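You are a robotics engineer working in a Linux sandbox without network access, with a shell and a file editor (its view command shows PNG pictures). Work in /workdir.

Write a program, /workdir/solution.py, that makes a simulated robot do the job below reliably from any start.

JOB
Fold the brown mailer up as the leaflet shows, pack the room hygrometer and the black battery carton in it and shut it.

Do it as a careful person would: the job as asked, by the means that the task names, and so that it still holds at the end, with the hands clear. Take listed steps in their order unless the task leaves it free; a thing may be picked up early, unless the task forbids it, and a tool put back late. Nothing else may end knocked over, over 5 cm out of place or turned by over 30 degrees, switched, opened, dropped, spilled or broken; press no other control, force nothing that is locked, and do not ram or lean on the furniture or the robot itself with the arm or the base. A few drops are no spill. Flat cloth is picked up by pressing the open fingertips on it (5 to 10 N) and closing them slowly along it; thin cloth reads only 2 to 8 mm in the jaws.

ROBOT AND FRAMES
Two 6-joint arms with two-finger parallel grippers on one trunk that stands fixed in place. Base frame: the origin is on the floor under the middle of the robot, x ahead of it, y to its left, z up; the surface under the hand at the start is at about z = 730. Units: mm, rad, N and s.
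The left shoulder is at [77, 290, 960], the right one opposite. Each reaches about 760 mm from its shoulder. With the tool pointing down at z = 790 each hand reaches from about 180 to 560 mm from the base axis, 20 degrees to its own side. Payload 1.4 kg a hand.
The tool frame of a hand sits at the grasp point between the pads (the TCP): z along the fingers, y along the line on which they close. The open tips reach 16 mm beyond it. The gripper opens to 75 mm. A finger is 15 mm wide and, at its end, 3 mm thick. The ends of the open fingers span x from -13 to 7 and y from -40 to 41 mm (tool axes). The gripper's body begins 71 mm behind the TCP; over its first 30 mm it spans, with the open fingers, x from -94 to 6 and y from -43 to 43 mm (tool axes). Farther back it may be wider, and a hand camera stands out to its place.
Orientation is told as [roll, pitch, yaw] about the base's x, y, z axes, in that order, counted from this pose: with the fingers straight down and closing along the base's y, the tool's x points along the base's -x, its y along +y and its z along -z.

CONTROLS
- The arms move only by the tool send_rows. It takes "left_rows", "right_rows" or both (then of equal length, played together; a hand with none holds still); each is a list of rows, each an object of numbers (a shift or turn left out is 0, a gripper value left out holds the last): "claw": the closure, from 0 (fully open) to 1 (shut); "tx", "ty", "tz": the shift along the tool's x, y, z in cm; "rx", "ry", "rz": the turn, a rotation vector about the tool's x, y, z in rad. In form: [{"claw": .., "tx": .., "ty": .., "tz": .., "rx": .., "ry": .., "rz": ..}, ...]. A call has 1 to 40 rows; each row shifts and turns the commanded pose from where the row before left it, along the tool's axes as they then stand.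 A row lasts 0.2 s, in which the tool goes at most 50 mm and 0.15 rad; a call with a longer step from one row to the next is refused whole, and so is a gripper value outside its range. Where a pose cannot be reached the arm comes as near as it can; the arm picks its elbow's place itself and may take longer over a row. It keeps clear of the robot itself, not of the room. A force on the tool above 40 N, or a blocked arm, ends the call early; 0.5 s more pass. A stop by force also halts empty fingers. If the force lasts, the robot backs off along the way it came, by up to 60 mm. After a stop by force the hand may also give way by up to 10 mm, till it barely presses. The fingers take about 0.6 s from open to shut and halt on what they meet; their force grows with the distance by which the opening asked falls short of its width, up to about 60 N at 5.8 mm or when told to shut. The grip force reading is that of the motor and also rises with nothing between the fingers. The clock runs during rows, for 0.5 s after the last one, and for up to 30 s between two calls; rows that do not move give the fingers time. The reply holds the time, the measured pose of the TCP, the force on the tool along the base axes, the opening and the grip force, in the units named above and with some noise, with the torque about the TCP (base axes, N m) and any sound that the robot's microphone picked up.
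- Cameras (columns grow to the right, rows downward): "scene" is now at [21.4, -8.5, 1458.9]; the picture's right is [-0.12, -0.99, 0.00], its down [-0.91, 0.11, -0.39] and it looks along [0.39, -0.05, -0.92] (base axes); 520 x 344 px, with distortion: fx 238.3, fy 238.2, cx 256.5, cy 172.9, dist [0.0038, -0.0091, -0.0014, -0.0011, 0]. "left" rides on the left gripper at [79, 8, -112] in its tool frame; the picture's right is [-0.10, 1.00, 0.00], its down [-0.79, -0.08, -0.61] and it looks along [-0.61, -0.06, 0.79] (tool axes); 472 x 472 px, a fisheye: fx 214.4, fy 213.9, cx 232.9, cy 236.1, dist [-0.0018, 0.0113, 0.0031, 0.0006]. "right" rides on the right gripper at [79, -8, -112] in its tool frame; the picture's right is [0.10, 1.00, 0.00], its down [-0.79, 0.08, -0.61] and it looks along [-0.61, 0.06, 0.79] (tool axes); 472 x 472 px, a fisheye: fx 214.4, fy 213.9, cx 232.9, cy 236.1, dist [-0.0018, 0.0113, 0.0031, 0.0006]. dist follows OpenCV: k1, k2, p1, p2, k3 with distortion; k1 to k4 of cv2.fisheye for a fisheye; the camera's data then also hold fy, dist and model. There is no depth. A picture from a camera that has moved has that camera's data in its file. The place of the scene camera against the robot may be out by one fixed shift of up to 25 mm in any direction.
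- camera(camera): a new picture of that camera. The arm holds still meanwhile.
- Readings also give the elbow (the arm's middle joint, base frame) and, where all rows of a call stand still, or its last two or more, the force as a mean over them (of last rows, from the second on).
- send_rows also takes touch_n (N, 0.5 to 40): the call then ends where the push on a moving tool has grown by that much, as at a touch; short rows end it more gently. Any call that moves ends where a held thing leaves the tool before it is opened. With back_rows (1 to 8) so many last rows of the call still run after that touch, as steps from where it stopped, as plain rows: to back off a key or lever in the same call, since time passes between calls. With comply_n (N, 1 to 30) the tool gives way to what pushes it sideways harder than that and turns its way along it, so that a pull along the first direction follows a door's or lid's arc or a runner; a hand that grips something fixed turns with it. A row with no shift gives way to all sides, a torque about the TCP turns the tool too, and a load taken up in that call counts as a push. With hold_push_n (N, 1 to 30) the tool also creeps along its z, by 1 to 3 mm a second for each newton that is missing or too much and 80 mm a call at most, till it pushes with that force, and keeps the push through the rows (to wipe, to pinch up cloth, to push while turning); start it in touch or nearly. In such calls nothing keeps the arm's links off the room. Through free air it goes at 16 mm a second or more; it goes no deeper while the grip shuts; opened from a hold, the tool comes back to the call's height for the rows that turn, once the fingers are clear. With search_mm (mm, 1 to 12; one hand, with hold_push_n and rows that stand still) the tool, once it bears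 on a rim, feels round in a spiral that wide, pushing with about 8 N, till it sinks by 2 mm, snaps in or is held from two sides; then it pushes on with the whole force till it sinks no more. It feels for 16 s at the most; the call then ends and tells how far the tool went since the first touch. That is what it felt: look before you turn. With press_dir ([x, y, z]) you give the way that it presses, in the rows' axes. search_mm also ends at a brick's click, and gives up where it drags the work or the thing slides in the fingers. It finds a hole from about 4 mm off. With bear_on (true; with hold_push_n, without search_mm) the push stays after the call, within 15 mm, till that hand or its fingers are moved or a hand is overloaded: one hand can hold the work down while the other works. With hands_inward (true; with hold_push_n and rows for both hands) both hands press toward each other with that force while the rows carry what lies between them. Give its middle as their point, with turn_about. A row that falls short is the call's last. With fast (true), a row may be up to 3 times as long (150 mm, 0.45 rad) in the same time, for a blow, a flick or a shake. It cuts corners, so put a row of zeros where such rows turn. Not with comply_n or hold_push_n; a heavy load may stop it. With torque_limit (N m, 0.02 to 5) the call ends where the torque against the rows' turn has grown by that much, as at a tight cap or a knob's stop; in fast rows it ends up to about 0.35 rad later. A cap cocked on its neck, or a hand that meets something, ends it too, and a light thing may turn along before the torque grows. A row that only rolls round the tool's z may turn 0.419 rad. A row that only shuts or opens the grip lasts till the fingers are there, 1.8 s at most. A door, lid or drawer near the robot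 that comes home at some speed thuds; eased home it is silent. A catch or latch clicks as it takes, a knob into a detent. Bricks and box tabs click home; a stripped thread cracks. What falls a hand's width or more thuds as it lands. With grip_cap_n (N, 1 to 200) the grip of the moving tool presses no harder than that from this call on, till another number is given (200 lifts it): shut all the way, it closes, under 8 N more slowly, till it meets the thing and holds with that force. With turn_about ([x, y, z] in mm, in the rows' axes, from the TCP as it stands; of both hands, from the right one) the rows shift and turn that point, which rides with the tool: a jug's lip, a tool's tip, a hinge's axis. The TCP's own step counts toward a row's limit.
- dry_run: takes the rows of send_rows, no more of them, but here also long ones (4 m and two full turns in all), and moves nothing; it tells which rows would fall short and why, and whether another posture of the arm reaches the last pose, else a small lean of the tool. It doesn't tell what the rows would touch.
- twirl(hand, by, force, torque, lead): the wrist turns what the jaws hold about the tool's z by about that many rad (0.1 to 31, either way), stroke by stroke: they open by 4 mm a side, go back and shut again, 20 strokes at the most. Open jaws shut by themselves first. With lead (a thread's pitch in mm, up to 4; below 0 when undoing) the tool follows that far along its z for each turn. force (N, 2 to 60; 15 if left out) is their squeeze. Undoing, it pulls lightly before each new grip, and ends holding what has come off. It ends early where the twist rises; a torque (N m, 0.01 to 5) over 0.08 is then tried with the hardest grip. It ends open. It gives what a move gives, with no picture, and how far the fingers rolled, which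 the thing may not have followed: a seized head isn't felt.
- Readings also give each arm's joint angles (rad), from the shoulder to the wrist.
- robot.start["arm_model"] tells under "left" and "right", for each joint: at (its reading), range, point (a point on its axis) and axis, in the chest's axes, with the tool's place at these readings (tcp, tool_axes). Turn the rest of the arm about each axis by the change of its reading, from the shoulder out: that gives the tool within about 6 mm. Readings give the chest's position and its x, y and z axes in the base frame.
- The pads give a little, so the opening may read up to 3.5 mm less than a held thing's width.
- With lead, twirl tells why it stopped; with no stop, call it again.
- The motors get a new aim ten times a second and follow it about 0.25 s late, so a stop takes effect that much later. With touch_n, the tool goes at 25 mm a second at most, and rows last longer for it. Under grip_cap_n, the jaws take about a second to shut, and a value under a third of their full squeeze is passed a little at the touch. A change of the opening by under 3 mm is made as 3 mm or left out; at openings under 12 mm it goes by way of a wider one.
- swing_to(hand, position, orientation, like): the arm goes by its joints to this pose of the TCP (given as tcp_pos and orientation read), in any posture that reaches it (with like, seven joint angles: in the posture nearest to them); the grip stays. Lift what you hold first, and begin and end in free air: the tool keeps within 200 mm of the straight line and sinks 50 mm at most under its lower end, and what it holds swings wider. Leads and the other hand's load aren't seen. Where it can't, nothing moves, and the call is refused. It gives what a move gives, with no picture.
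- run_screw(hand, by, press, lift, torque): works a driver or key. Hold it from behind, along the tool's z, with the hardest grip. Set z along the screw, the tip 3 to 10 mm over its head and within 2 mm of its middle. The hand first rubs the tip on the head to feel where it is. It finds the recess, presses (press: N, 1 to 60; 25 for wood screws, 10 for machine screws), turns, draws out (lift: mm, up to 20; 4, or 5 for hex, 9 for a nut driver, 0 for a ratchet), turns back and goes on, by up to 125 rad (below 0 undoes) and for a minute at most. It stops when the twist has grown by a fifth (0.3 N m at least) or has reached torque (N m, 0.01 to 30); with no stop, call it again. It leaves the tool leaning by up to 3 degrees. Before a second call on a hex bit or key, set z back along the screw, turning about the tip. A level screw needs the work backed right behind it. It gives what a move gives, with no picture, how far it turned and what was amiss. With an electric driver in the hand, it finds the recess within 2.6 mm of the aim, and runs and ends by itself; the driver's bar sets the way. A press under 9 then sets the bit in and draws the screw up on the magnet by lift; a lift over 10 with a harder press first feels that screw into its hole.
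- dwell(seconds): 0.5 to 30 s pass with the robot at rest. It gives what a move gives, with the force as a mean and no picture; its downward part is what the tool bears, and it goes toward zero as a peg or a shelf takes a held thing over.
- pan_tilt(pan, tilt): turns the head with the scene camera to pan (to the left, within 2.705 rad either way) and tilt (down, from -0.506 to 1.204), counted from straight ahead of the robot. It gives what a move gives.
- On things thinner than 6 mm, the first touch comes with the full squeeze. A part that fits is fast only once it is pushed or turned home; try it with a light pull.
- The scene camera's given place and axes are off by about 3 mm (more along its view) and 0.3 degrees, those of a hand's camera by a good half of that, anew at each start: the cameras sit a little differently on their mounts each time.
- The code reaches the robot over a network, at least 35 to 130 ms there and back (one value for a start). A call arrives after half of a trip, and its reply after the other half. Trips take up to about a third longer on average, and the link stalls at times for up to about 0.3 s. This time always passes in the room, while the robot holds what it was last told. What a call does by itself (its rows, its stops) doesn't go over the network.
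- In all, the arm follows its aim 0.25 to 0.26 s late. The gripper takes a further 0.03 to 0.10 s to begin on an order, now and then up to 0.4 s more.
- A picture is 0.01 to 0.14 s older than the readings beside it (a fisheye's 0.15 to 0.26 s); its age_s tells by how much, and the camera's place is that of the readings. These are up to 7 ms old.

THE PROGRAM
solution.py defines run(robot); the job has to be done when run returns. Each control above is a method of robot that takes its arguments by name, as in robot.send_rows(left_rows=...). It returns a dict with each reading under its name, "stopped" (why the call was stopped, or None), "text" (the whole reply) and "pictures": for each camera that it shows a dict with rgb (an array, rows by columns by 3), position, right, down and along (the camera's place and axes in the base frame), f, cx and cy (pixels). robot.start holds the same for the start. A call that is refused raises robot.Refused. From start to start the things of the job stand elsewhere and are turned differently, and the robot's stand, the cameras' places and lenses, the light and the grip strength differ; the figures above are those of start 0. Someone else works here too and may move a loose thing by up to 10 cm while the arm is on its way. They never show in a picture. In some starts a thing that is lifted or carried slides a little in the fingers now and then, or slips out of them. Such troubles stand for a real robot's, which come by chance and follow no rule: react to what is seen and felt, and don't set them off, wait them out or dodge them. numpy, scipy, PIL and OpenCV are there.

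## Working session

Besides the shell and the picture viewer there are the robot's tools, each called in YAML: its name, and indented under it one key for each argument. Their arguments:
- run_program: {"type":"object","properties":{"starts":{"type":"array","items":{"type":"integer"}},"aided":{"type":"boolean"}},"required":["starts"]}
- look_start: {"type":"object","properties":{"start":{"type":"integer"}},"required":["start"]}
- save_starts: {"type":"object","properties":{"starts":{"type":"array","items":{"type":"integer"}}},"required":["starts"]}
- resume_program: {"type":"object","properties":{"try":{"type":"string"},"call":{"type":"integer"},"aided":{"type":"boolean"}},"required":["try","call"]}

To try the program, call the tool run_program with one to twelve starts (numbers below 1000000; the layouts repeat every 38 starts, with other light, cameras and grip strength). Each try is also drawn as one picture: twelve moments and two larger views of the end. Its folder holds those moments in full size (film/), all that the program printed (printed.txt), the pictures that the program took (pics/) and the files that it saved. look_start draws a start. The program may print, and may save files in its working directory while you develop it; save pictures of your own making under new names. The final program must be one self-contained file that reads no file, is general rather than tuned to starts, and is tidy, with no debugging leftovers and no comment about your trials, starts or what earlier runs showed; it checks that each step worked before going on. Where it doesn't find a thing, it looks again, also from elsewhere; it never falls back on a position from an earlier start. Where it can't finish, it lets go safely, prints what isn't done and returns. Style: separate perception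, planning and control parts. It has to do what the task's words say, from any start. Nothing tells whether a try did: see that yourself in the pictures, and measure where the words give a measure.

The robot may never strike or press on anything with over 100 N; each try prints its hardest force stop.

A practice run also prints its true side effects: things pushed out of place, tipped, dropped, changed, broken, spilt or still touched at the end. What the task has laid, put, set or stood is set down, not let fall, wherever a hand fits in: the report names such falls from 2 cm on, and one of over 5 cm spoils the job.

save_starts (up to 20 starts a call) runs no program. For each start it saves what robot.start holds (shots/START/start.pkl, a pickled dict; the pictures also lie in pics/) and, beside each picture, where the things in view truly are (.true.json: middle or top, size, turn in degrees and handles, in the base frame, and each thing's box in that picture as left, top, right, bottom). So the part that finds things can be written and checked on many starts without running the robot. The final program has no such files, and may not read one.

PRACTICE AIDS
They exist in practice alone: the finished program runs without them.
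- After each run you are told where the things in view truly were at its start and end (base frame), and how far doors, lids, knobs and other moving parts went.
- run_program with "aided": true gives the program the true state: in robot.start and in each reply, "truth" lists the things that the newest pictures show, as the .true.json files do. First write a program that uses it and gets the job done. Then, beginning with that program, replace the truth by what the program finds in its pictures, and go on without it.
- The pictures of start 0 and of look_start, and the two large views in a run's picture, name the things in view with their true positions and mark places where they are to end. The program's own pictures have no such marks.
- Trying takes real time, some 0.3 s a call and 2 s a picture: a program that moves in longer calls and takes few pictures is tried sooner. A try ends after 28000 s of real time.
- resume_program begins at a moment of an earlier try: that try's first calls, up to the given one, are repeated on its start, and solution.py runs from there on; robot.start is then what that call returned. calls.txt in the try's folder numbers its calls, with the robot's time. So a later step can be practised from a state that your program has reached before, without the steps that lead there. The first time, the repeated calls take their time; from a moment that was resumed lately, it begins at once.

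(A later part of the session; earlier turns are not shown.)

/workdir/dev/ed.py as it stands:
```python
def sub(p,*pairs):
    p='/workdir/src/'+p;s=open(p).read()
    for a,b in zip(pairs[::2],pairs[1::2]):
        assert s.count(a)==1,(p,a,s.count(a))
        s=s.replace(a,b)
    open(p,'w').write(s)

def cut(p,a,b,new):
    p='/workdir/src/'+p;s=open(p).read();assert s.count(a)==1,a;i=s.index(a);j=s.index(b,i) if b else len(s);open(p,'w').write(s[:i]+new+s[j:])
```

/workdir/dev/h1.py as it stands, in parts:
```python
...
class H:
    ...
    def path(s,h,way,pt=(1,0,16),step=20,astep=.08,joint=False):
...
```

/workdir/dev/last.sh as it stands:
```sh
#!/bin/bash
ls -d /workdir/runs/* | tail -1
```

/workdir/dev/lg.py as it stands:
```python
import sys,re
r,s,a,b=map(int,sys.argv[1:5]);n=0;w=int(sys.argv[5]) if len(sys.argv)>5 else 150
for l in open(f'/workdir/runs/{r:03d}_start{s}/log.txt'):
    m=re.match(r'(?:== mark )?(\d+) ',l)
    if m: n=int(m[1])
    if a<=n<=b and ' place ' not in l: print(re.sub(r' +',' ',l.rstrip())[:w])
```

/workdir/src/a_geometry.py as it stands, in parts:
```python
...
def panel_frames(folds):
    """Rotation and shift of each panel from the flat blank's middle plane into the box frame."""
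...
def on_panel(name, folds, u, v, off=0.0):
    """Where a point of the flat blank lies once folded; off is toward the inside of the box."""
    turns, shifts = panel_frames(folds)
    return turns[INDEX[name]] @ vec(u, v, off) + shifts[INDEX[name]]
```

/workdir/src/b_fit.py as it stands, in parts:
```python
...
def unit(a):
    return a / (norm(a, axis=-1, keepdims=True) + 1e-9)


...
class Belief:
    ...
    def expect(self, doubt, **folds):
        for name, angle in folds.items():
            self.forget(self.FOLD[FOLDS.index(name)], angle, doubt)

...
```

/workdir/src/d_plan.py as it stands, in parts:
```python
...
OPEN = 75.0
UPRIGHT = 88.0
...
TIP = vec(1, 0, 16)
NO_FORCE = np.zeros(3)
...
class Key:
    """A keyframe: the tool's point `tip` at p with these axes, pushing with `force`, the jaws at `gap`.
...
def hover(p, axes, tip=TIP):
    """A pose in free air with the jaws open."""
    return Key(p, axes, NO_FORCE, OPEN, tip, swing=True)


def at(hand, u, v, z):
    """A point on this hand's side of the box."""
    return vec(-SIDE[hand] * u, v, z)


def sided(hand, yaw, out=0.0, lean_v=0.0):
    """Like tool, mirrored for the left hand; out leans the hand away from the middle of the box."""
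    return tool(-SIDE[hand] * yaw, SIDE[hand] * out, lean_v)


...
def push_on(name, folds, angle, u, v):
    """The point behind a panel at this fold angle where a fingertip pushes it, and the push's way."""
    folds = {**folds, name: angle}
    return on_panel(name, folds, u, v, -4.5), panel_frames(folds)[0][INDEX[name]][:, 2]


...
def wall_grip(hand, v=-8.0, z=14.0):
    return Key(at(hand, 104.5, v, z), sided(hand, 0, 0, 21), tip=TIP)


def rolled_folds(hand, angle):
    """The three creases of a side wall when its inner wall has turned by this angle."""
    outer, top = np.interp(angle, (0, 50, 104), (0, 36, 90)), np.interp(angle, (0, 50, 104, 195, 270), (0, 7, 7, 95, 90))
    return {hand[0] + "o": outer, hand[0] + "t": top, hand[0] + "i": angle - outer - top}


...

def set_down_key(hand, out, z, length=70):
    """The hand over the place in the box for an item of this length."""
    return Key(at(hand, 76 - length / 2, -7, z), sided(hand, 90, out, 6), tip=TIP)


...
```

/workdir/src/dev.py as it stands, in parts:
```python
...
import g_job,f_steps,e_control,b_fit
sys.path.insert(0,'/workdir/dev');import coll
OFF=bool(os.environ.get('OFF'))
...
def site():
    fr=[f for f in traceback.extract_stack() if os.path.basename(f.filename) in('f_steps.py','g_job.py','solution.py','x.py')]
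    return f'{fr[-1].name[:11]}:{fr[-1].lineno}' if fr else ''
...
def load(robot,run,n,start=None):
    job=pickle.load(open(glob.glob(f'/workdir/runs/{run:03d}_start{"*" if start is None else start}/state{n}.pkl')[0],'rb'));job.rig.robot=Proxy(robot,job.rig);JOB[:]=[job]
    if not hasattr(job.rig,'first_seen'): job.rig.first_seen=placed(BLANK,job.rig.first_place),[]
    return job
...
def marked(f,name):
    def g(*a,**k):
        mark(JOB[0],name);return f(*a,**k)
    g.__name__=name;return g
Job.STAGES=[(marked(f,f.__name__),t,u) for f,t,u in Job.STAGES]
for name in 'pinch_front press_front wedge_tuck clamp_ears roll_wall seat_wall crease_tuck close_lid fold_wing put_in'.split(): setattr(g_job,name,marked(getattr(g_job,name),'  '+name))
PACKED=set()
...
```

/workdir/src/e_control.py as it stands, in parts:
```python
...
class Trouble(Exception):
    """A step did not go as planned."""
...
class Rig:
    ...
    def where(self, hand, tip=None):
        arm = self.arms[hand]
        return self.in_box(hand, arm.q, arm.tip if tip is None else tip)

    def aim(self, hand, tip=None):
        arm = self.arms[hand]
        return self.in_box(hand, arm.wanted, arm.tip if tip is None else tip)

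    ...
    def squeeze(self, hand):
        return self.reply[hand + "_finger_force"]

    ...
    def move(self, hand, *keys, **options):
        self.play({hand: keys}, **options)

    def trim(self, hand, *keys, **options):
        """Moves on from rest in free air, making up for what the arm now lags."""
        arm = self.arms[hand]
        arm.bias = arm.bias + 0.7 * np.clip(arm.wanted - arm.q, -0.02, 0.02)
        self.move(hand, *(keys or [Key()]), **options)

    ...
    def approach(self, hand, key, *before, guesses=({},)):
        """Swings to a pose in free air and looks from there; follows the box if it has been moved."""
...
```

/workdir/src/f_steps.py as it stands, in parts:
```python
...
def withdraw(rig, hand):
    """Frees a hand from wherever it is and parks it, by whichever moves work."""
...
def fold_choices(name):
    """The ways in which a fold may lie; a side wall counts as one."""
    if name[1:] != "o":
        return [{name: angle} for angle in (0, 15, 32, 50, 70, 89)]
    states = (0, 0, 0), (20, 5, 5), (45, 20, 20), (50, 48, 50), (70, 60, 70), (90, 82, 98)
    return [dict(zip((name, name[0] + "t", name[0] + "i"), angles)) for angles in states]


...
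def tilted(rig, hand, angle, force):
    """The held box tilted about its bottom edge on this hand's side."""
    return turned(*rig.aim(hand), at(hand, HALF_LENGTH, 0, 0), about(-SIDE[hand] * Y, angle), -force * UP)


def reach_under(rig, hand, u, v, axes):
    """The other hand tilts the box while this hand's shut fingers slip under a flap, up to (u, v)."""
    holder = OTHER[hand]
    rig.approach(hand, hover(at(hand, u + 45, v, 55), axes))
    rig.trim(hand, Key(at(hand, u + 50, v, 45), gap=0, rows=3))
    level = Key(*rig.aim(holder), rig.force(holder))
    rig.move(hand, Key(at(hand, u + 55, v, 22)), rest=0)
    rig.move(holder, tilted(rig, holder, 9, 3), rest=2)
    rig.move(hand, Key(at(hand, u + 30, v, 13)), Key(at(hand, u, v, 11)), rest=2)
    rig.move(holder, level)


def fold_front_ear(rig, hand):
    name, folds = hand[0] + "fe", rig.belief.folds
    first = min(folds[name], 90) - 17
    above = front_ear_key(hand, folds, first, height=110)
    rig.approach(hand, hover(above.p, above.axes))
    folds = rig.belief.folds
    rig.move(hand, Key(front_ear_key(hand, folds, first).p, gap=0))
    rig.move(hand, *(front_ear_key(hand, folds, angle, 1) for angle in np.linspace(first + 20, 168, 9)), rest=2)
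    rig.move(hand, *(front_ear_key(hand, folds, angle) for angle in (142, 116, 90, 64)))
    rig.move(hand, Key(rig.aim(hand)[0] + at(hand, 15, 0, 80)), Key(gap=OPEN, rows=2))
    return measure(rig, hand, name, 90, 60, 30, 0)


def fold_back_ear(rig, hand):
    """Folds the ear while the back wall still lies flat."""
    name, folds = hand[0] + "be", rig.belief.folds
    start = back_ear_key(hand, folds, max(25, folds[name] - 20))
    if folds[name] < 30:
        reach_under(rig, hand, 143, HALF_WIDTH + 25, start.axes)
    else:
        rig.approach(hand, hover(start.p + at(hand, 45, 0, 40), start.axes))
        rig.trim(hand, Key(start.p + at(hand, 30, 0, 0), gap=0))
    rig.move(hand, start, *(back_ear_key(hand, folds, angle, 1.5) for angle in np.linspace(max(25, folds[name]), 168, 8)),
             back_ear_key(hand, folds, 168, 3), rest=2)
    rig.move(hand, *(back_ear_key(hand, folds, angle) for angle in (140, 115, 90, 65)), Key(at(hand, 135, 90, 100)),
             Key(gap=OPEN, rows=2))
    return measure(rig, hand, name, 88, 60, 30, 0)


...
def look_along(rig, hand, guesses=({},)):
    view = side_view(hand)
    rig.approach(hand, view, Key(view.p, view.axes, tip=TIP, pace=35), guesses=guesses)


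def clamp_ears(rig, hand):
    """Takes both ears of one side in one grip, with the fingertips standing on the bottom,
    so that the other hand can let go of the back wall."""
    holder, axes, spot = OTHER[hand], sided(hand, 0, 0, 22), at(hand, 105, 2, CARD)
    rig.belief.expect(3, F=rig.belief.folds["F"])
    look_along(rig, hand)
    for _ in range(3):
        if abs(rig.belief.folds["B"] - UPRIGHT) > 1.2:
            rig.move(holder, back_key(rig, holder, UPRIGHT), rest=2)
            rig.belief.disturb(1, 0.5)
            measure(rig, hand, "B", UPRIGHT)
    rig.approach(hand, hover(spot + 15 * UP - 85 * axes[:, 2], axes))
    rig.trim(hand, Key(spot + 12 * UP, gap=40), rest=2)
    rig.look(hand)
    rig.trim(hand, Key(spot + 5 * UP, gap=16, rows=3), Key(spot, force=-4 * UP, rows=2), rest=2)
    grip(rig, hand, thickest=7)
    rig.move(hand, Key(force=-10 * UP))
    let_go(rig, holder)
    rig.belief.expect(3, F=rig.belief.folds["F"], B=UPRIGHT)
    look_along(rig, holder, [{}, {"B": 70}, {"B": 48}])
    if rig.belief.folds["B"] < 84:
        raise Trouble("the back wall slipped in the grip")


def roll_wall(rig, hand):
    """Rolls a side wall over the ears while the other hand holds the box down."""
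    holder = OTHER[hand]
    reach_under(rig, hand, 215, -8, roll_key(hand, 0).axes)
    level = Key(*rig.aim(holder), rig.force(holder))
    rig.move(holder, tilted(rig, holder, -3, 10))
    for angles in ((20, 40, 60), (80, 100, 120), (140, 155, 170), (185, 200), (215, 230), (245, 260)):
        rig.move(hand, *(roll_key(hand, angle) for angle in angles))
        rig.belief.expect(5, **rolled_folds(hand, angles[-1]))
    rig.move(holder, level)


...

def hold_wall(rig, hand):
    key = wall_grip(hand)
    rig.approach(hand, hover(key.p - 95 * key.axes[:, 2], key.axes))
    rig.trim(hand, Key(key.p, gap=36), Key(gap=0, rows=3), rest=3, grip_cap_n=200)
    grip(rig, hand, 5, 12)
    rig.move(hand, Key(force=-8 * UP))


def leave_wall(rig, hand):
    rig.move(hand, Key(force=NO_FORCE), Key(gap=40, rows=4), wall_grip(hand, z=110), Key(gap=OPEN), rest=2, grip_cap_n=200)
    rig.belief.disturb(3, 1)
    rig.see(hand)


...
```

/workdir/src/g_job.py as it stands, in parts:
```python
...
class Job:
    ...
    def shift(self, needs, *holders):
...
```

```bash
cd /workdir; python3 dev/lg.py 106 27 199 213 230 | grep -v "^[0-9]* \(rise\|overlook\|take_stock\)"; python3 dev/lg.py 106 27 350 366 200
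```

```text
199 let_go:35 r 100,-22,75 e-1,1,1 F0,0,-1 g75 box-1,2,1,y-1 B=89 ri=72 ro=52 rt=38
201 <lambda>:54 r 476,-85,239 e0,-1,0 F-2,-3,-1 g75 box-1,2,1,y-1 B=91 L=-2
202 <lambda>:54 r 470,-83,227 e-6,1,-13 F0,-1,2 g75 box-1,2,1,y-1
203 let_go:35 l -109,-19,59 e0,0,0 F1,2,-1 g75 box-1,1,1,y-1 B=43 L=0 ri=67
205 <lambda>:54 l -483,-118,240 e1,-2,-2 F3,-3,-2 g75 box-1,1,1,y-1 rt=35 [spacer -661,87,13,y2]
206 <lambda>:54 l -489,-118,225 e-6,-3,-17 F-1,3,1 g75 box-1,1,1,y-1 [spacer -662,131,13,y2]
207 LOOK s q0.46 c1 n119 at 367,-5,-93 box1,4,1,y0 B~79(43)/0.6 ro~88(52)/0.0 rt~92(35)/0.0 ri~80(67)/0.5 lo~1(1)/0.7 lt~0(0)/0.3 li~-0(0)/0.7
209 LOOK l q0.63 c3 n87 s36,30,40,49,49 tip -104,-73,208 box2,4,1,y0 B~40(43)/0.6 ro~86(52) rt~91(35)/0.0 ri~82(67)/0.3 lt~0(0)/0.5 li~-0(0)/0.7
209 LOOK l q0.64 c1 n86 s51,51,49,31,35 tip -104,-73,208 box2,4,1,y0 ro~86(52) rt~91(35)/0.0 ri~83(67)/0.4 lo~3(1)/0.6 lt~-0(0)/0.5 li~-0(0)/0.7
212 LOOK r q0.62 c4 n82 s38,6,34,37,40 tip 113,-64,209 box2,4,1,y0 B~42(43)/0.6 ro~83(49) rt~86(35)/0.0 ri~84(67)/0.4 lt~0(0)/0.5 li~-0(0)/0.7
212 LOOK r q0.69 c1 n78 s50,23,26,46,55 tip 113,-64,208 box2,4,1,y0 ro~47(49)/0.3 rt~49(35)/0.0 ri~52(67)/0.6 lt~0(0)/0.5 li~-0(0)/0.7
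== mark 213 first_wall 367,-4,-93 t423
350 let_go:35 r 104,-34,97 e-1,2,3 F1,0,-2 g75 box1,5,1,y1 F=88 rbe=89 rfe=83
== mark 350 second_wall 368,23,-100 t698
351 hold_wall:388 l -105,-44,101 e0,-1,-2 F1,4,-1 g75 box1,5,1,y1
352 LOOK l q0.77 c4 n56 tip -108,-46,100 box0,4,1,y1 rt~45(12)/0.0 ri~43(70)/0.9
353 hold_wall:389 l -103,-7,14 e1,1,0 F-1,-2,1 g8/59 box3,1,2,y-0
354 hold_wall:391 l -103,-9,13 e1,-1,-1 F0,2,11 g8/59 box3,1,2,y-0
355 shift:30 r 511,-15,239 e0,-1,-2 F-2,-3,-2 g75 box4,1,1,y-0
356 carry:132 l -100,-24,14 e0,0,0 F-1,0,11 g8/59 box4,3,1,y9
357 LOOK l q0.66 c2 n38 tip -101,-3,13 box4,9,1,y1 ro~8(13) rt~45(12)/0.0 ri~44(70)/0.0
== mark 357 roll_wall 364,21,-92 t711
358 reach_under:229 r 261,-13,52 e1,-5,-3 F2,0,2 g75 box4,9,1,y1
359 LOOK r q0.70 c8 n39 tip 255,-25,51 box1,5,1,y-1 ro~9(13) rt~44(12)/0.0 ri~43(70)/0.7
360 reach_under:230 r 265,-5,45 e0,3,0 F-3,-2,1 g0/40 box1,5,1,y-1
361 reach_under:232 r 270,-5,23 e0,3,1 F-2,-1,1 g0/40 box1,5,1,y-1
362 reach_under:233 l -108,-2,14 e-2,1,0 F1,3,3 g8/59 box-2,6,16,y0,t8
363 reach_under:234 r 214,-8,13 e-1,0,2 F1,-1,1 g0/40 box-1,6,16,y0,t8
364 reach_under:235 l -105,-3,12 e-1,0,-1 F-3,-2,11 g8/59 box0,6,1,y-1
365 roll_wall:355 l -101,-2,13 e3,2,0 F-4,-3,12 g9/59 box4,8,1,y0 lt=81
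366 roll_wall:357 r 176,-6,100 e-6,2,7 F0,2,-2 g10 box5,8,1,y0
```

```bash
cd /workdir && cat > /tmp/e2.py <<'EOF'
import sys; sys.path.insert(0,'/workdir/dev')
from ed import sub, cut
cut('d_plan.py','def rolled_folds','def set_down_key','''def side_wall(hand, *angles):
    """The three creases of a side wall at these angles."""
    return dict(zip((hand[0] + part for part in "oti"), angles))


def rolled_folds(hand, angle, rest=(0, 0, 0)):
    """A side wall when its inner wall has turned by this angle; no crease goes back behind its rest."""
    outer, top = np.interp(angle, (0, 50, 104), (0, 36, 90)), np.interp(angle, (0, 50, 104, 195, 270), (0, 7, 7, 95, 90))
    return side_wall(hand, *np.maximum((outer, top, angle - outer - top), rest))


def roll_key(hand, angle, rest=(0, 0, 0)):
    """The inner finger rolls the side wall over the ears; in the end the outer finger backs it."""
    folds, name = rolled_folds(hand, angle, rest), hand[0] + "i"
    p, way = on_panel(name, folds, *at(hand, 226, -8, 0)[:2], -1.4), panel_frames(folds)[0][INDEX[name]][:, 2]
    angle = sum(folds.values())
    gap, out = np.interp(angle, (50, 110, 150), (0, 64, OPEN)), 45
    if angle >= 170 and folds[hand[0] + "o"] > 80:
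        span = at(hand, 110, -8, 18) - p
        gap, out = min(OPEN, norm(span)), deg(np.arctan2(-span[2], abs(span[0]))) * np.interp(angle, (235, 265), (1, 0))
    force = np.interp(angle, (0, 100, 125, 180, 240), (1, 2, 4, 5, 0))
    return Key(p, sided(hand, 0, out, 21), force * way, gap, vec(0, -SIDE[hand] * gap / 2, 16), rows=3)


''')
cut('f_steps.py','def reach_under','def fold_front_ear','''def reach_under(rig, hand, rim, u, v):
    """The other hand tilts the box while this hand's shut fingers slip under a flap's rim, up to (u, v)."""
    holder = OTHER[hand]
    rig.trim(hand, Key(at(hand, rim + 25, v, 45), gap=0, tip=TIP, rows=3))
    level = Key(*rig.aim(holder), rig.force(holder))
    rig.move(hand, Key(at(hand, rim + 30, v, 22)), rest=0)
    rig.move(holder, tilted(rig, holder, 9, 3), rest=2)
    rig.move(hand, Key(at(hand, rim + 5, v, 13)), Key(at(hand, u, v, 11)), rest=2)
    rig.move(holder, level)


''')
sub('f_steps.py','''        reach_under(rig, hand, 143, HALF_WIDTH + 25, start.axes)
''','''        rig.approach(hand, hover(at(hand, 188, HALF_WIDTH + 25, 55), start.axes))
        reach_under(rig, hand, 168, 143, HALF_WIDTH + 25)
''','''    return [dict(zip((name, name[0] + "t", name[0] + "i"), angles)) for angles in states]''',
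'''    return [side_wall(name, *angles) for angles in states]''',
'states = (0, 0, 0), (20, 5, 5), (45, 20, 20), (50, 48, 50), (70, 60, 70), (90, 82, 98)',
'states = (0, 0, 0), (20, 5, 5), (48, 10, 10), (50, 48, 20), (50, 48, 52), (50, 36, 68), (12, 12, 62), (90, 82, 98)',
'''    rig.belief.expect(3, F=rig.belief.folds["F"], B=UPRIGHT)
    look_along(rig, holder, [{}, {"B": 70}, {"B": 48}])
    if rig.belief.folds["B"] < 84:
        raise Trouble("the back wall slipped in the grip")
''','''    check_back(rig, holder)


def check_back(rig, hand):
    rig.belief.expect(3, F=rig.belief.folds["F"], B=UPRIGHT)
    look_along(rig, hand, [{}, {"B": 70}, {"B": 48}])
    if rig.belief.folds["B"] < 84:
        raise Trouble("the back wall slipped in the grip")
''')
cut('f_steps.py','def roll_wall','def hold_wall','''def lift_outer_wall(rig, hand):
    """Sets the lowest crease of a side wall whose other creases are bent already."""
    name = hand[0] + "o"
    reach_under(rig, hand, 195, 150, -8)
    keys = [push_on(name, {}, angle, *at(hand, 150, -8, 0)[:2]) for angle in (25, 45, 65, 80, 92)]
    rig.move(hand, *(Key(p, force=5 * way) for p, way in keys), rest=4)
    rig.move(hand, Key(at(hand, 200, -8, 25), force=NO_FORCE))
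    rig.belief.expect(8, **{name: 48})


def roll_wall(rig, hand):
    """Rolls a side wall over the ears, from however it lies, while the other hand holds the box down."""
    def watch():
        rig.approach(hand, hover(at(hand, 260, -8, 55), roll_key(hand, 0).axes))
        return vec(*(rig.belief.folds[name] for name in side_wall(hand, 0, 0, 0)))

    holder, rest = OTHER[hand], watch()
    if rest[0] < 35 and rest[1:].sum() > 45:
        lift_outer_wall(rig, hand)
        rest = watch()
    if rest.sum() < 25:
        rest = np.zeros(3)
        reach_under(rig, hand, 240, 215, -8)
    else:
        start = roll_key(hand, 0, rest)
        rig.trim(hand, Key(start.p + at(hand, 45, 0, 0) - 10 * unit(start.force), gap=start.gap, tip=start.tip),
                 Key(start.p - 10 * unit(start.force)))
    level = Key(*rig.aim(holder), rig.force(holder))
    rig.move(holder, tilted(rig, holder, -3, 10))
    for angles in ((20, 40, 60), (80, 100, 120), (140, 155, 170), (185, 200), (215, 230), (245, 260)):
        rig.belief.expect(5, **rolled_folds(hand, angles[-1], rest))
        rig.move(hand, *(roll_key(hand, angle, rest) for angle in angles))
    rig.move(holder, level)


def seat_wall(rig, hand):
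    """Squeezes the rolled wall flat, then strokes it down in a light grip until its tabs click into the bottom."""
    clicks = rig.clicks
    rig.move(hand, Key(at(hand, 100, -8, 18), wall_grip(hand).axes, NO_FORCE, 28, TIP, rows=2))
    for _ in range(4):
        for _ in range(4):
            rig.move(hand, Key(force=NO_FORCE), Key(gap=22, rows=2), wall_grip(hand, z=18), Key(gap=0, rows=4), rest=3, grip_cap_n=200)
            if rig.gap(hand) < 10.5:
                break
        rig.move(hand, Key(rig.where(hand)[0]), rest=3, grip_cap_n=7)
        for _ in range(3):
            if rig.squeeze(hand) > 20 and rig.clicks == clicks:
                rig.move(hand, Key(gap=14, rows=2), Key(gap=0), rest=5, grip_cap_n=9)
        for force in (8, 14, 19):
            if rig.clicks == clicks:
                rig.move(hand, Key(force=-force * UP), rest=3)
        if rig.clicks > clicks:
            return rig.belief.expect(3, **side_wall(hand, 90, 82, 98))
    raise Trouble(f"the {hand} wall did not click in")


def roll_in(rig, hand, tries=3):
    """Rolls and seats a side wall. After trouble the other hand holds on while this one starts again."""
    try:
        roll_wall(rig, hand)
        seat_wall(rig, hand)
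    except Trouble:
        withdraw(rig, hand)
        rig.belief.expect(9, **{name: 0.57 * rig.belief.folds[name] for name in side_wall(hand, 0, 0, 0)})
        if tries == 1:
            raise
        check_back(rig, hand)
        roll_in(rig, hand, tries - 1)


''')
sub('g_job.py','''        roll_wall(rig, hand)
        seat_wall(rig, hand)
        self.wall_hand = hand''','''        roll_in(rig, hand)
        self.wall_hand = hand''','''        roll_wall(rig, hand)
        seat_wall(rig, hand)
        leave_wall(rig, hand)
        self.shift(shut''','''        roll_in(rig, hand)
        leave_wall(rig, hand)
        self.shift(shut''')
sub('dev.py',"for name in 'pinch_front press_front wedge_tuck clamp_ears roll_wall seat_wall crease_tuck close_lid fold_wing put_in'.split(): setattr(g_job,name,marked(getattr(g_job,name),'  '+name))",
"for name in 'pinch_front press_front wedge_tuck clamp_ears crease_tuck close_lid fold_wing put_in'.split(): setattr(g_job,name,marked(getattr(g_job,name),'  '+name))\nfor name in 'roll_wall seat_wall'.split(): setattr(f_steps,name,marked(getattr(f_steps,name),'  '+name))")
EOF
python3 /tmp/e2.py && cat > solution.py <<'EOF'
import sys; sys.path.insert(0,'/workdir/src')
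from dev import *
@guard
def run(robot):
    job=load(robot,106,357,27); rig=job.rig
    rig.belief.expect(8,ro=12,rt=12,ri=62)
    seat=f_steps.seat_wall
    def fail(rig,hand):
        f_steps.seat_wall=seat; raise Trouble('test')
    f_steps.seat_wall=fail
    roll_in(rig,'right')
EOF
```

```text
(no output)
```

resume_program:
  try: "106_start27"
  call: 357
  aided: true

```text
start 27: the program ran to its end; ended at 972 s after 126 calls; force stops 0; side effects: pk box left side is still touched; pk box left inner is still touched; picture: runs/110_start27/film.png
truly, at the start (base frame, mm): brown mailer middle [376.0, 4.0, 731.0], turned -113.0 degrees; room hygrometer middle [303.0, 449.0, 740.0], turned -52.0 degrees; brown mailer inside top [380.0, 3.0, 733.0], turned -113.0 degrees; black battery carton middle [409.0, -296.0, 738.0], turned 21.0 degrees; brown mailer right outer wall middle [321.0, -124.0, 731.0], turned to 0.0 degrees (shut 90.0, open 0.0); brown mailer right wall top middle [307.0, -156.0, 731.0], turned to 0.0 degrees (shut 90.0, open 0.0); brown mailer right front ear middle [234.0, -81.0, 731.0], turned to -0.0 degrees (shut 90.0, open 0.0); brown mailer right inner wall middle [293.0, -188.0, 731.0], turned to 0.0 degrees (shut 90.0, open 0.0); brown mailer right back ear middle [412.0, -158.0, 731.0], turned to 0.0 degrees (shut 90.0, open 0.0); brown mailer front wall middle [286.0, 43.0, 731.0], turned to 0.0 degrees (shut 90.0, open 0.0); brown mailer back wall middle [466.0, -34.0, 731.0], turned to -0.0 degrees (shut 90.0, open 0.0); brown mailer left front ear middle [340.0, 166.0, 731.0], turned to -0.0 degrees (shut 90.0, open 0.0); brown mailer right lid wing middle [509.0, -184.0, 731.0], turned to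 0.0 degrees (shut 90.0, open 0.0); brown mailer left outer wall middle [431.0, 133.0, 731.0], turned to 0.0 degrees (shut 90.0, open 0.0); brown mailer lid middle [555.0, -72.0, 731.0], turned to 0.0 degrees (shut 90.0, open 0.0); brown mailer left wall top middle [445.0, 165.0, 731.0], turned to 0.0 degrees (shut 90.0, open 0.0)
truly, at the end (base frame, mm): brown mailer middle [369.0, 9.0, 733.0], turned -91.0 degrees; room hygrometer middle [303.0, 449.0, 740.0], turned -52.0 degrees; brown mailer inside top [373.0, 9.0, 735.0], turned -91.0 degrees; black battery carton middle [410.0, -298.0, 738.0], turned 20.0 degrees; brown mailer left outer wall middle [371.0, 118.0, 763.0], turned to 89.7 degrees (shut 90.0, open 0.0); brown mailer left inner wall middle [371.0, 112.0, 765.0], turned to 100.0 degrees (shut 90.0, open 0.0); brown mailer left front ear middle [333.0, 115.0, 763.0], turned to 89.6 degrees (shut 90.0, open 0.0); brown mailer left wall top middle [371.0, 115.0, 795.0], turned to 80.4 degrees (shut 90.0, open 0.0); brown mailer front wall middle [302.0, 11.0, 765.0], turned to 88.3 degrees (shut 90.0, open 0.0); brown mailer left lid wing middle [440.0, 131.0, 861.0], turned to 0.7 degrees (shut 90.0, open 0.0); brown mailer back wall middle [436.0, 9.0, 765.0], turned to 88.9 degrees (shut 90.0, open 0.0); brown mailer lid middle [439.0, 10.0, 861.0], turned to -0.5 degrees (shut 90.0, open 0.0); brown mailer right front ear middle [330.0, -97.0, 766.0], turned to 85.1 degrees (shut 90.0, open 0.0); brown mailer right back ear middle [405.0, -96.0, 766.0], turned to 89.1 degrees (shut 90.0, open 0.0); brown mailer tuck flap middle [441.0, 12.0, 954.0], turned to 0.0 degrees (shut 90.0, open 0.0); brown mailer right outer wall middle [367.0, -121.0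, 758.0], turned to 45.2 degrees (shut 90.0, open 0.0)
truly, parts that move: brown mailer right outer wall turns from 90 (shut) to 0 (open) degrees: 0 at the start, -0.1 to 90.4 on the way, 45.2 at the end; brown mailer right wall top turns from 90 (shut) to 0 (open) degrees: 0 at the start, -0.1 to 66.7 on the way, 16.8 at the end; brown mailer right front ear turns from 90 (shut) to 0 (open) degrees: -0 at the start, -8.6 to 172 on the way, 85.1 at the end; brown mailer right inner wall turns from 90 (shut) to 0 (open) degrees: 0 at the start, 0 to 120.2 on the way, 71.5 at the end; brown mailer right back ear turns from 90 (shut) to 0 (open) degrees: 0 at the start, 0 to 170.9 on the way, 89.1 at the end; brown mailer front wall turns from 90 (shut) to 0 (open) degrees: 0 at the start, 0 to 140.3 on the way, 88.3 at the end; brown mailer back wall turns from 90 (shut) to 0 (open) degrees: -0 at the start, -0.3 to 91.5 on the way, 88.9 at the end; brown mailer left front ear turns from 90 (shut) to 0 (open) degrees: -0 at the start, -8.6 to 172 on the way, 89.6 at the end
```

```bash
cd /workdir; cat $(sh dev/last.sh)/log.txt | cut -c1-160
```

```text
== mark 357   roll_wall 364,21,-92 t711
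358 watch:348 r 261,-13,51 e1,-5,-4 F0,0,1 g75 box4,9,1,y1   
359 LOOK r q0.70 c8 n37 tip 256,-25,51 box1,4,1,y-0  ro~12(13)/0.0 rt~15(12)/0.0 ri~64(70)/0.6
360 reach_under:227 r 218,-8,48 e-2,0,3 F1,1,2 g0/41 box1,4,1,y-0   
361 reach_under:229 r 223,-9,23 e-2,-1,1 F0,-1,1 g0/40 box1,4,1,y-0   
362 reach_under:230 l -108,-3,13 e-1,1,0 F2,3,2 g8/59 box-2,6,16,y1,t8   
363 reach_under:231 r 148,-8,13 e-2,0,2 F1,1,2 g0/40 box-2,5,16,y1,t8 B=82  
364 reach_under:232 l -105,-4,13 e-1,0,0 F-3,-3,10 g8/58 box0,5,1,y1 B=89 ro=35  
365 lift_outer_:340 r 109,-5,46 e-3,3,3 F6,-1,0 g0/40 box-1,6,1,y1 rfe=90 ro=90  
366 lift_outer_:341 r 199,-3,28 e-1,5,3 F-2,-3,1 g0/40 box-1,6,1,y1 rfe=85 ro=45  
367 watch:348 r 261,-7,53 e0,0,-2 F-1,0,-2 g75 box-1,6,1,y1   
368 LOOK r q0.71 c2 n31 tip 259,-6,53 box-2,7,1,y1  ro~45(45)/0.6 rt~17(13)/0.6 ri~67(70)/0.6
369 roll_wall:360 r 136,-11,97 e0,-3,1 F1,1,1 g71 box-2,7,1,y1   
370 roll_wall:363 l -102,-2,12 e3,2,0 F-4,-3,12 g9/58 box3,9,1,y1 lt=81  
371 roll_wall:366 r 124,-16,87 e-1,-8,-4 F1,-2,1 g68 box3,9,1,y1 ri=73 rt=19  
372 roll_wall:366 r 70,-23,52 e12,-15,-20 r-4,-3,0 F1,-2,2 g73 box3,9,1,y1   
373 roll_wall:366 r 77,-16,22 e8,-8,-10 r-3,-1,-1 F0,1,0 g60/55 box5,8,2,y1 rfe=87 ri=95 ro=61 rt=4  
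374 roll_wall:366 r 87,-15,12 e2,-7,-7 F2,-1,0 g60/53 box6,7,3,y1,t1 li=99 ro=73 rt=7  
375 roll_wall:366 r 87,-15,13 e3,-7,-7 F-3,2,0 g60/52 box7,7,3,y1,t1   
376 roll_wall:366 r 92,-15,11 e1,-7,-6 F2,-1,0 g60/53 box7,7,3,y1,t1 rt=9  
377 roll_wall:367 l -100,-1,13 e5,2,0 F1,2,7 g8/59 box7,8,5,y1,t2 ro=69 rt=13  
378 let_go:25 r 95,-31,73 e4,-1,0 F0,0,-2 g75 box7,7,4,y1,t1 ri=72 ro=55 rt=16  
379 rise:41 r 102,-29,112 e1,1,2 F0,0,-2 g75 box7,7,4,y1,t1 rfe=85 ro=45  
380 <lambda>:44 r 499,-93,239 e0,0,-1 F-2,-2,-1 g75 box7,6,3,y1,t1   
381 <lambda>:44 r 494,-91,228 e-4,2,-12 F0,-1,1 g75 box7,6,3,y1,t1   
382 look_along:304 r 162,-22,118 e2,-2,-2 F0,-3,0 g75 box7,6,3,y-0,t1   
383 LOOK r q0.70 c8 n57 s37,23,10 tip 160,-27,118 box7,5,3,y-1,t1  ro~44(45)/0.0 rt~44(16)/0.0 ri~40(72)/0.6
== mark 383   roll_wall 368,17,-90 t757
384 watch:348 r 262,-9,52 e1,-3,-2 F-1,-1,1 g75 box6,5,3,y-1,t1   
385 LOOK r q0.66 c1 n28 tip 261,-9,52 box5,4,3,y-1,t1  rt~44(16)/0.0 ri~40(72)/0.7
386 roll_wall:360 r 132,-8,99 e-2,0,3 F0,1,0 g69 box5,4,3,y-1,t1   
387 roll_wall:363 l -100,-4,12 e6,0,0 F-3,-4,11 g9/59 box5,4,1,y-1   
388 roll_wall:366 r 120,-16,87 e-3,-8,-4 F1,0,2 g69 box5,4,1,y-1 ri=74 ro=47 rt=19  
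389 roll_wall:366 r 65,-21,55 e9,-13,-20 r-3,-3,0 F0,0,-2 g75 box5,4,1,y-1 ri=72  
390 roll_wall:366 r 69,-15,34 e12,-7,-17 r-3,-3,-2 F0,0,0 g63 box6,4,2,y-1 ro=55 rt=11  ['stopped in row 10 (right hand): the held thing left the tool']
391 roll_wall:366 l -99,-4,12 e7,0,0 F-5,-5,12 g9/59 r 69,-15,35 e12,-7,-16 r-3,-3,-2 F0,1,-3 g63 box6,4,2,y-1   
392 roll_wall:366 r 74,-15,22 e8,-7,-9 r-2,-1,-2 F1,-2,1 g58/51 box7,3,2,y-1 rfe=87 ri=82 ro=66 rt=1  
393 roll_wall:366 r 76,-14,20 e6,-6,-9 F1,0,0 g58/51 box8,3,2,y-1 ro=68  
394 roll_wall:366 r 91,-15,11 e-1,-7,-7 F2,-1,0 g57/51 box8,2,3,y-1,t1 ro=75 rt=7  
395 roll_wall:367 l -99,-3,13 e7,1,0 F1,2,6 g8/59 box8,2,4,y-2,t1 ri=84 ro=72 rt=10  
== mark 395   seat_wall 369,16,-90 t781
396 seat_wall:373 r 103,-16,11 e3,-8,-7 F2,-1,1 g57/52 box8,2,4,y-2,t1   
397 seat_wall:376 r 105,-14,13 e0,-6,-5 F-2,2,0 g57/51 box8,2,5,y-1,t2 ro=70  
398 seat_wall:376 r 105,-14,13 e1,-6,-5 F-2,2,0 g57/51 box8,2,5,y-1,t2   
399 seat_wall:376 r 105,-14,13 e1,-6,-5 F-2,1,0 g57/51 box8,2,5,y-1,t2   
400 seat_wall:376 r 105,-14,13 e1,-6,-5 F-1,2,-1 g57/51 box7,2,5,y-1,t2   
401 seat_wall:379 r 104,-15,12 e-1,0,-2 F0,3,0 g58/7 box7,2,4,y-1,t2 ri=82 rt=12  
402 seat_wall:385 r 110,-21,3 e4,-7,-10 F0,1,3 g58/7 box7,0,2,y-2 ro=65 rt=18  
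403 seat_wall:385 r 110,-22,2 e5,-8,-12 F0,2,10 g58/6 box6,0,1,y-2   
404 seat_wall:385 r 111,-24,1 e6,-9,-13 F0,2,17 g58/6 box6,0,1,y-2   
405 seat_wall:376 r 107,-13,13 e3,-5,-5 F1,-1,0 g57/58 box8,2,5,y-1,t2 ri=84 ro=68 rt=12  
406 seat_wall:376 r 107,-13,13 e3,-5,-5 F1,-1,0 g57/57 box7,2,5,y-1,t2 B=87  
407 seat_wall:376 r 107,-13,13 e3,-5,-5 F1,-2,0 g57/58 box7,2,5,y-1,t2   
408 seat_wall:376 r 107,-13,13 e3,-5,-5 F1,-2,0 g57/57 box7,2,6,y-1,t2   
409 seat_wall:379 r 106,-15,12 e-1,-2,-1 F-2,3,0 g57/7 box7,2,5,y-1,t2 ri=82  
410 seat_wall:385 r 110,-20,3 e3,-7,-10 F0,1,3 g57/7 box7,0,2,y-2 B=89 ro=65 rt=17  
411 seat_wall:385 r 111,-22,1 e4,-9,-12 F0,0,11 g57/6 box6,0,1,y-2   
412 seat_wall:385 r 112,-23,0 e4,-10,-13 F1,2,17 g57/7 box6,0,1,y-2   
413 seat_wall:376 r 108,-13,12 e3,-5,-6 F1,-1,0 g57/57 box7,2,5,y-1,t2 ro=69 rt=12  
414 seat_wall:376 r 108,-13,13 e3,-5,-5 F1,-1,1 g57/58 box7,2,5,y-1,t2   
415 seat_wall:376 r 108,-13,13 e3,-5,-5 F1,-2,1 g57/58 box7,3,5,y-1,t2   
416 seat_wall:376 r 107,-13,13 e3,-5,-5 F1,-2,0 g57/57 box7,3,5,y-1,t2   
417 seat_wall:379 r 107,-15,10 e0,-2,-3 F-1,2,1 g57/7 box7,2,4,y-1,t1 rt=14  
418 seat_wall:385 r 110,-20,3 e2,-8,-10 F0,1,3 g57/7 box6,0,2,y-2 ro=65 rt=17  
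419 seat_wall:385 r 111,-22,1 e3,-9,-12 F-1,1,12 g57/7 box6,0,1,y-2 li=101  
420 seat_wall:385 r 111,-23,1 e4,-10,-12 F0,2,17 g57/7 box6,0,1,y-2   
421 seat_wall:376 r 108,-14,12 e3,-6,-6 F1,-2,0 g57/58 box7,2,5,y-1,t2 ro=68 rt=13  
422 seat_wall:376 r 108,-14,12 e3,-6,-6 F2,-1,0 g57/57 box7,2,5,y-1,t2   
423 seat_wall:376 r 108,-14,12 e3,-6,-6 F1,-2,0 g57/57 box7,2,5,y-1,t2   
424 seat_wall:376 r 107,-14,13 e3,-6,-5 F0,-1,1 g57/57 box7,2,5,y-1,t2   
425 seat_wall:379 r 107,-17,9 e0,-3,-3 F-2,3,0 g57/7 box6,1,4,y-2,t1 ro=66 rt=15  
426 seat_wall:385 r 110,-22,3 e2,-8,-10 F0,1,3 g57/6 box5,0,2,y-2 rt=18  
427 seat_wall:385 r 110,-23,1 e3,-9,-11 F-1,1,11 g57/7 box5,0,1,y-2   
428 seat_wall:385 r 111,-24,1 e3,-10,-12 F0,1,16 g57/7 box5,0,1,y-2   
429 let_go:25 r 104,-33,71 e-3,2,2 F0,1,-1 g75 box5,0,2,y-2 rfe=85 ri=72 ro=48  
430 rise:41 r 105,-34,111 e-2,1,1 F0,0,-1 g75 box5,0,2,y-2 ro=45  
431 <lambda>:44 r 496,-99,240 e-1,-2,0 F-2,-2,-2 g75 box5,0,2,y-2   
432 <lambda>:44 r 492,-95,228 e-5,2,-12 F1,-1,1 g75 box5,0,2,y-2   
433 look_along:304 r 162,-23,119 e2,-3,-1 F1,-3,0 g75 box5,0,2,y-2   
434 LOOK r q0.74 c6 n51 s38,21,15 tip 161,-19,119 box5,1,2,y-2  ro~43(45)/0.0 rt~48(18)/0.0 ri~43(72)/0.7
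== mark 434   roll_wall 368,16,-90 t866
435 watch:348 r 261,-12,52 e0,-2,-2 F0,1,2 g75 box5,1,2,y-2   
436 LOOK r q0.65 c3 n29 tip 261,-13,51 box5,1,2,y-2  rt~49(18)/0.0 ri~43(72)/0.7
437 roll_wall:360 r 128,-9,97 e0,-1,3 F0,0,1 g72 box4,1,2,y-2   
438 roll_wall:363 l -98,-3,12 e8,1,0 F-2,-4,11 g9/59 box8,5,1,y-1   
439 roll_wall:366 r 117,-16,81 e0,-8,-6 F0,0,2 g72 box8,5,1,y-1 ri=79 ro=47 rt=22  
440 roll_wall:366 r 66,-19,49 e10,-11,-20 r-2,-3,0 F0,0,-2 g75 box8,5,1,y-1 ri=72 rt=19  
441 roll_wall:366 r 72,-13,30 e15,-5,-19 r-4,-3,-5 F0,0,-1 g59/45 box9,5,2,y-1 ri=95 ro=55 rt=2  ['stopped in row 10 (right hand): the held thing left the tool'
442 roll_wall:366 l -97,-4,12 e9,1,0 F-3,-1,11 g9/59 r 71,-13,31 e14,-5,-18 r-4,-3,-4 F0,3,-5 g59/45 box9,5,2,y-1   
443 roll_wall:366 r 76,-14,20 e8,-6,-9 r-3,-1,-3 F1,0,1 g59/59 box10,4,3,y-1,t1 li=99 rfe=87 ro=66  
444 roll_wall:366 r 78,-14,20 e8,-6,-9 r-2,0,-3 F1,-1,0 g59/59 box10,4,3,y-1,t1   
445 roll_wall:366 r 91,-14,11 e0,-6,-6 F2,-1,0 g59/58 box10,3,4,y-1,t1 ro=74 rt=6  
446 roll_wall:367 l -98,-3,13 e9,1,0 F3,2,6 g8/59 box10,4,6,y-1,t2 ri=97 ro=71 rt=10  
== mark 446   seat_wall 368,16,-90 t891
447 seat_wall:373 r 103,-14,12 e3,-6,-6 F2,-1,0 g59/57 box10,4,6,y-1,t2   
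448 seat_wall:376 r 105,-13,14 e1,-5,-4 F-2,3,0 g59/57 box9,4,6,y-1,t2 ro=68  
449 seat_wall:376 r 105,-13,14 e1,-5,-4 F-2,3,1 g59/56 box9,4,7,y-1,t2   
450 seat_wall:376 r 106,-13,14 e1,-5,-4 F-3,4,0 g59/57 box9,4,7,y-1,t2   
451 seat_wall:376 r 106,-13,14 e1,-5,-4 F-2,3,0 g59/56 box9,4,7,y-1,t3 rt=12  
452 seat_wall:379 r 105,-13,13 e-1,1,0 F-1,3,0 g59/9 box9,4,6,y-1,t2 ri=94 rt=14  
453 seat_wall:385 r 109,-18,4 e3,-5,-9 F1,2,3 g59/9 box8,1,3,y-1,t1 ro=65 rt=19  
454 seat_wall:385 r 110,-21,0 e4,-8,-14 F1,2,10 g59/9 box8,0,1,y-2 li=101 lt=79  
455 seat_wall:385 r 110,-22,0 e5,-9,-14 F0,3,13 g59/8 box8,0,1,y-2   
456 seat_wall:376 r 106,-12,14 e2,-4,-4 F1,0,0 g59/57 box9,3,6,y-1,t3 B=87 li=99 lt=81 ri=97 ro=67 rt=13  
457 seat_wall:376 r 106,-12,14 e2,-4,-4 F0,0,1 g59/57 box9,3,7,y-1,t3   
458 seat_wall:376 r 106,-12,15 e2,-4,-3 F1,-1,0 g59/57 box9,3,7,y0,t3   
459 seat_wall:376 r 106,-12,15 e2,-4,-3 F-1,-1,0 g59/56 box9,3,7,y0,t3   
460 seat_wall:379 r 105,-12,14 e-1,0,-1 F-1,3,0 g59/8 box9,3,7,y0,t3 ri=94 rt=15  
461 seat_wall:385 r 109,-17,6 e3,-5,-9 F0,2,3 g59/8 box8,1,4,y-1,t1 ro=64 rt=19  
462 seat_wall:385 r 110,-19,1 e4,-7,-14 F0,2,7 g59/9 box8,1,2,y-1 B=89 li=101 lt=79  
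463 seat_wall:385 r 110,-20,0 e4,-8,-15 F0,1,13 g59/9 box8,1,1,y-1   
464 seat_wall:376 r 106,-11,14 e2,-3,-4 F2,-1,0 g59/56 box9,3,7,y0,t3 B=87 lt=81 ri=97 ro=67 rt=12  
465 seat_wall:376 r 106,-11,14 e2,-3,-4 F2,-2,0 g59/56 box8,3,7,y0,t3   
466 seat_wall:376 r 106,-11,14 e2,-3,-4 F0,-1,0 g59/56 box8,3,7,y0,t3   
467 seat_wall:376 r 106,-11,15 e2,-3,-3 F1,-1,0 g59/56 box8,3,7,y0,t3   
468 seat_wall:379 r 106,-11,13 e0,0,-2 F-1,2,0 g59/8 box8,3,6,y0,t2 ri=94 rt=15  
469 seat_wall:385 r 109,-15,6 e3,-4,-8 F-1,1,2 g59/9 box8,2,4,y-1,t1 ro=64 rt=20  
470 seat_wall:385 r 110,-18,1 e4,-7,-13 F0,2,7 g59/9 box8,2,2,y-1 B=89 lt=79  
471 seat_wall:385 r 111,-18,0 e5,-8,-15 F-1,2,14 g59/9 box7,2,1,y-1   
472 seat_wall:376 r 107,-12,14 e3,-4,-4 F1,0,0 g59/56 box8,3,6,y0,t3 B=87 lt=81 ri=97 ro=66 rt=14  
473 seat_wall:376 r 107,-11,14 e3,-3,-4 F1,0,0 g59/56 box8,3,7,y0,t3   
474 seat_wall:376 r 107,-12,15 e2,-4,-3 F1,0,-1 g59/56 box8,3,7,y0,t3   
475 seat_wall:376 r 107,-11,15 e2,-3,-3 F1,-1,0 g59/56 box8,3,7,y0,t3   
476 seat_wall:379 r 106,-11,14 e-1,0,-1 F-2,3,1 g59/9 box8,3,7,y0,t3 ri=94 rt=16  
477 seat_wall:385 r 110,-16,6 e3,-5,-9 F-2,1,2 g59/9 box7,2,4,y-1,t1 ro=63 rt=20  
478 seat_wall:385 r 111,-19,1 e4,-8,-14 F-2,2,6 g59/9 box7,1,2,y-1 B=89 lt=79  
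479 seat_wall:385 r 111,-20,0 e5,-8,-15 F0,1,14 g59/9 box7,1,1,y-1   
480 let_go:25 r 106,-31,74 e0,2,3 F0,1,-1 g75 box7,1,4,y-1,t1 rfe=85 ri=72 ro=48 rt=17  
481 rise:41 r 104,-31,113 e-3,2,3 F1,-1,-1 g75 box7,1,4,y-1,t1 ro=45  
482 <lambda>:44 r 497,-93,241 e1,2,0 F-2,-1,-2 g75 box7,1,3,y-1,t1   
483 <lambda>:44 r 491,-94,225 e-6,0,-15 F0,0,1 g75 box7,1,3,y-1,t1   
EXC Trouble('the right wall did not click in') ['run:11', 'roll_in:402', 'roll_in:402', 'roll_in:395', 'seat_wall:388']
```

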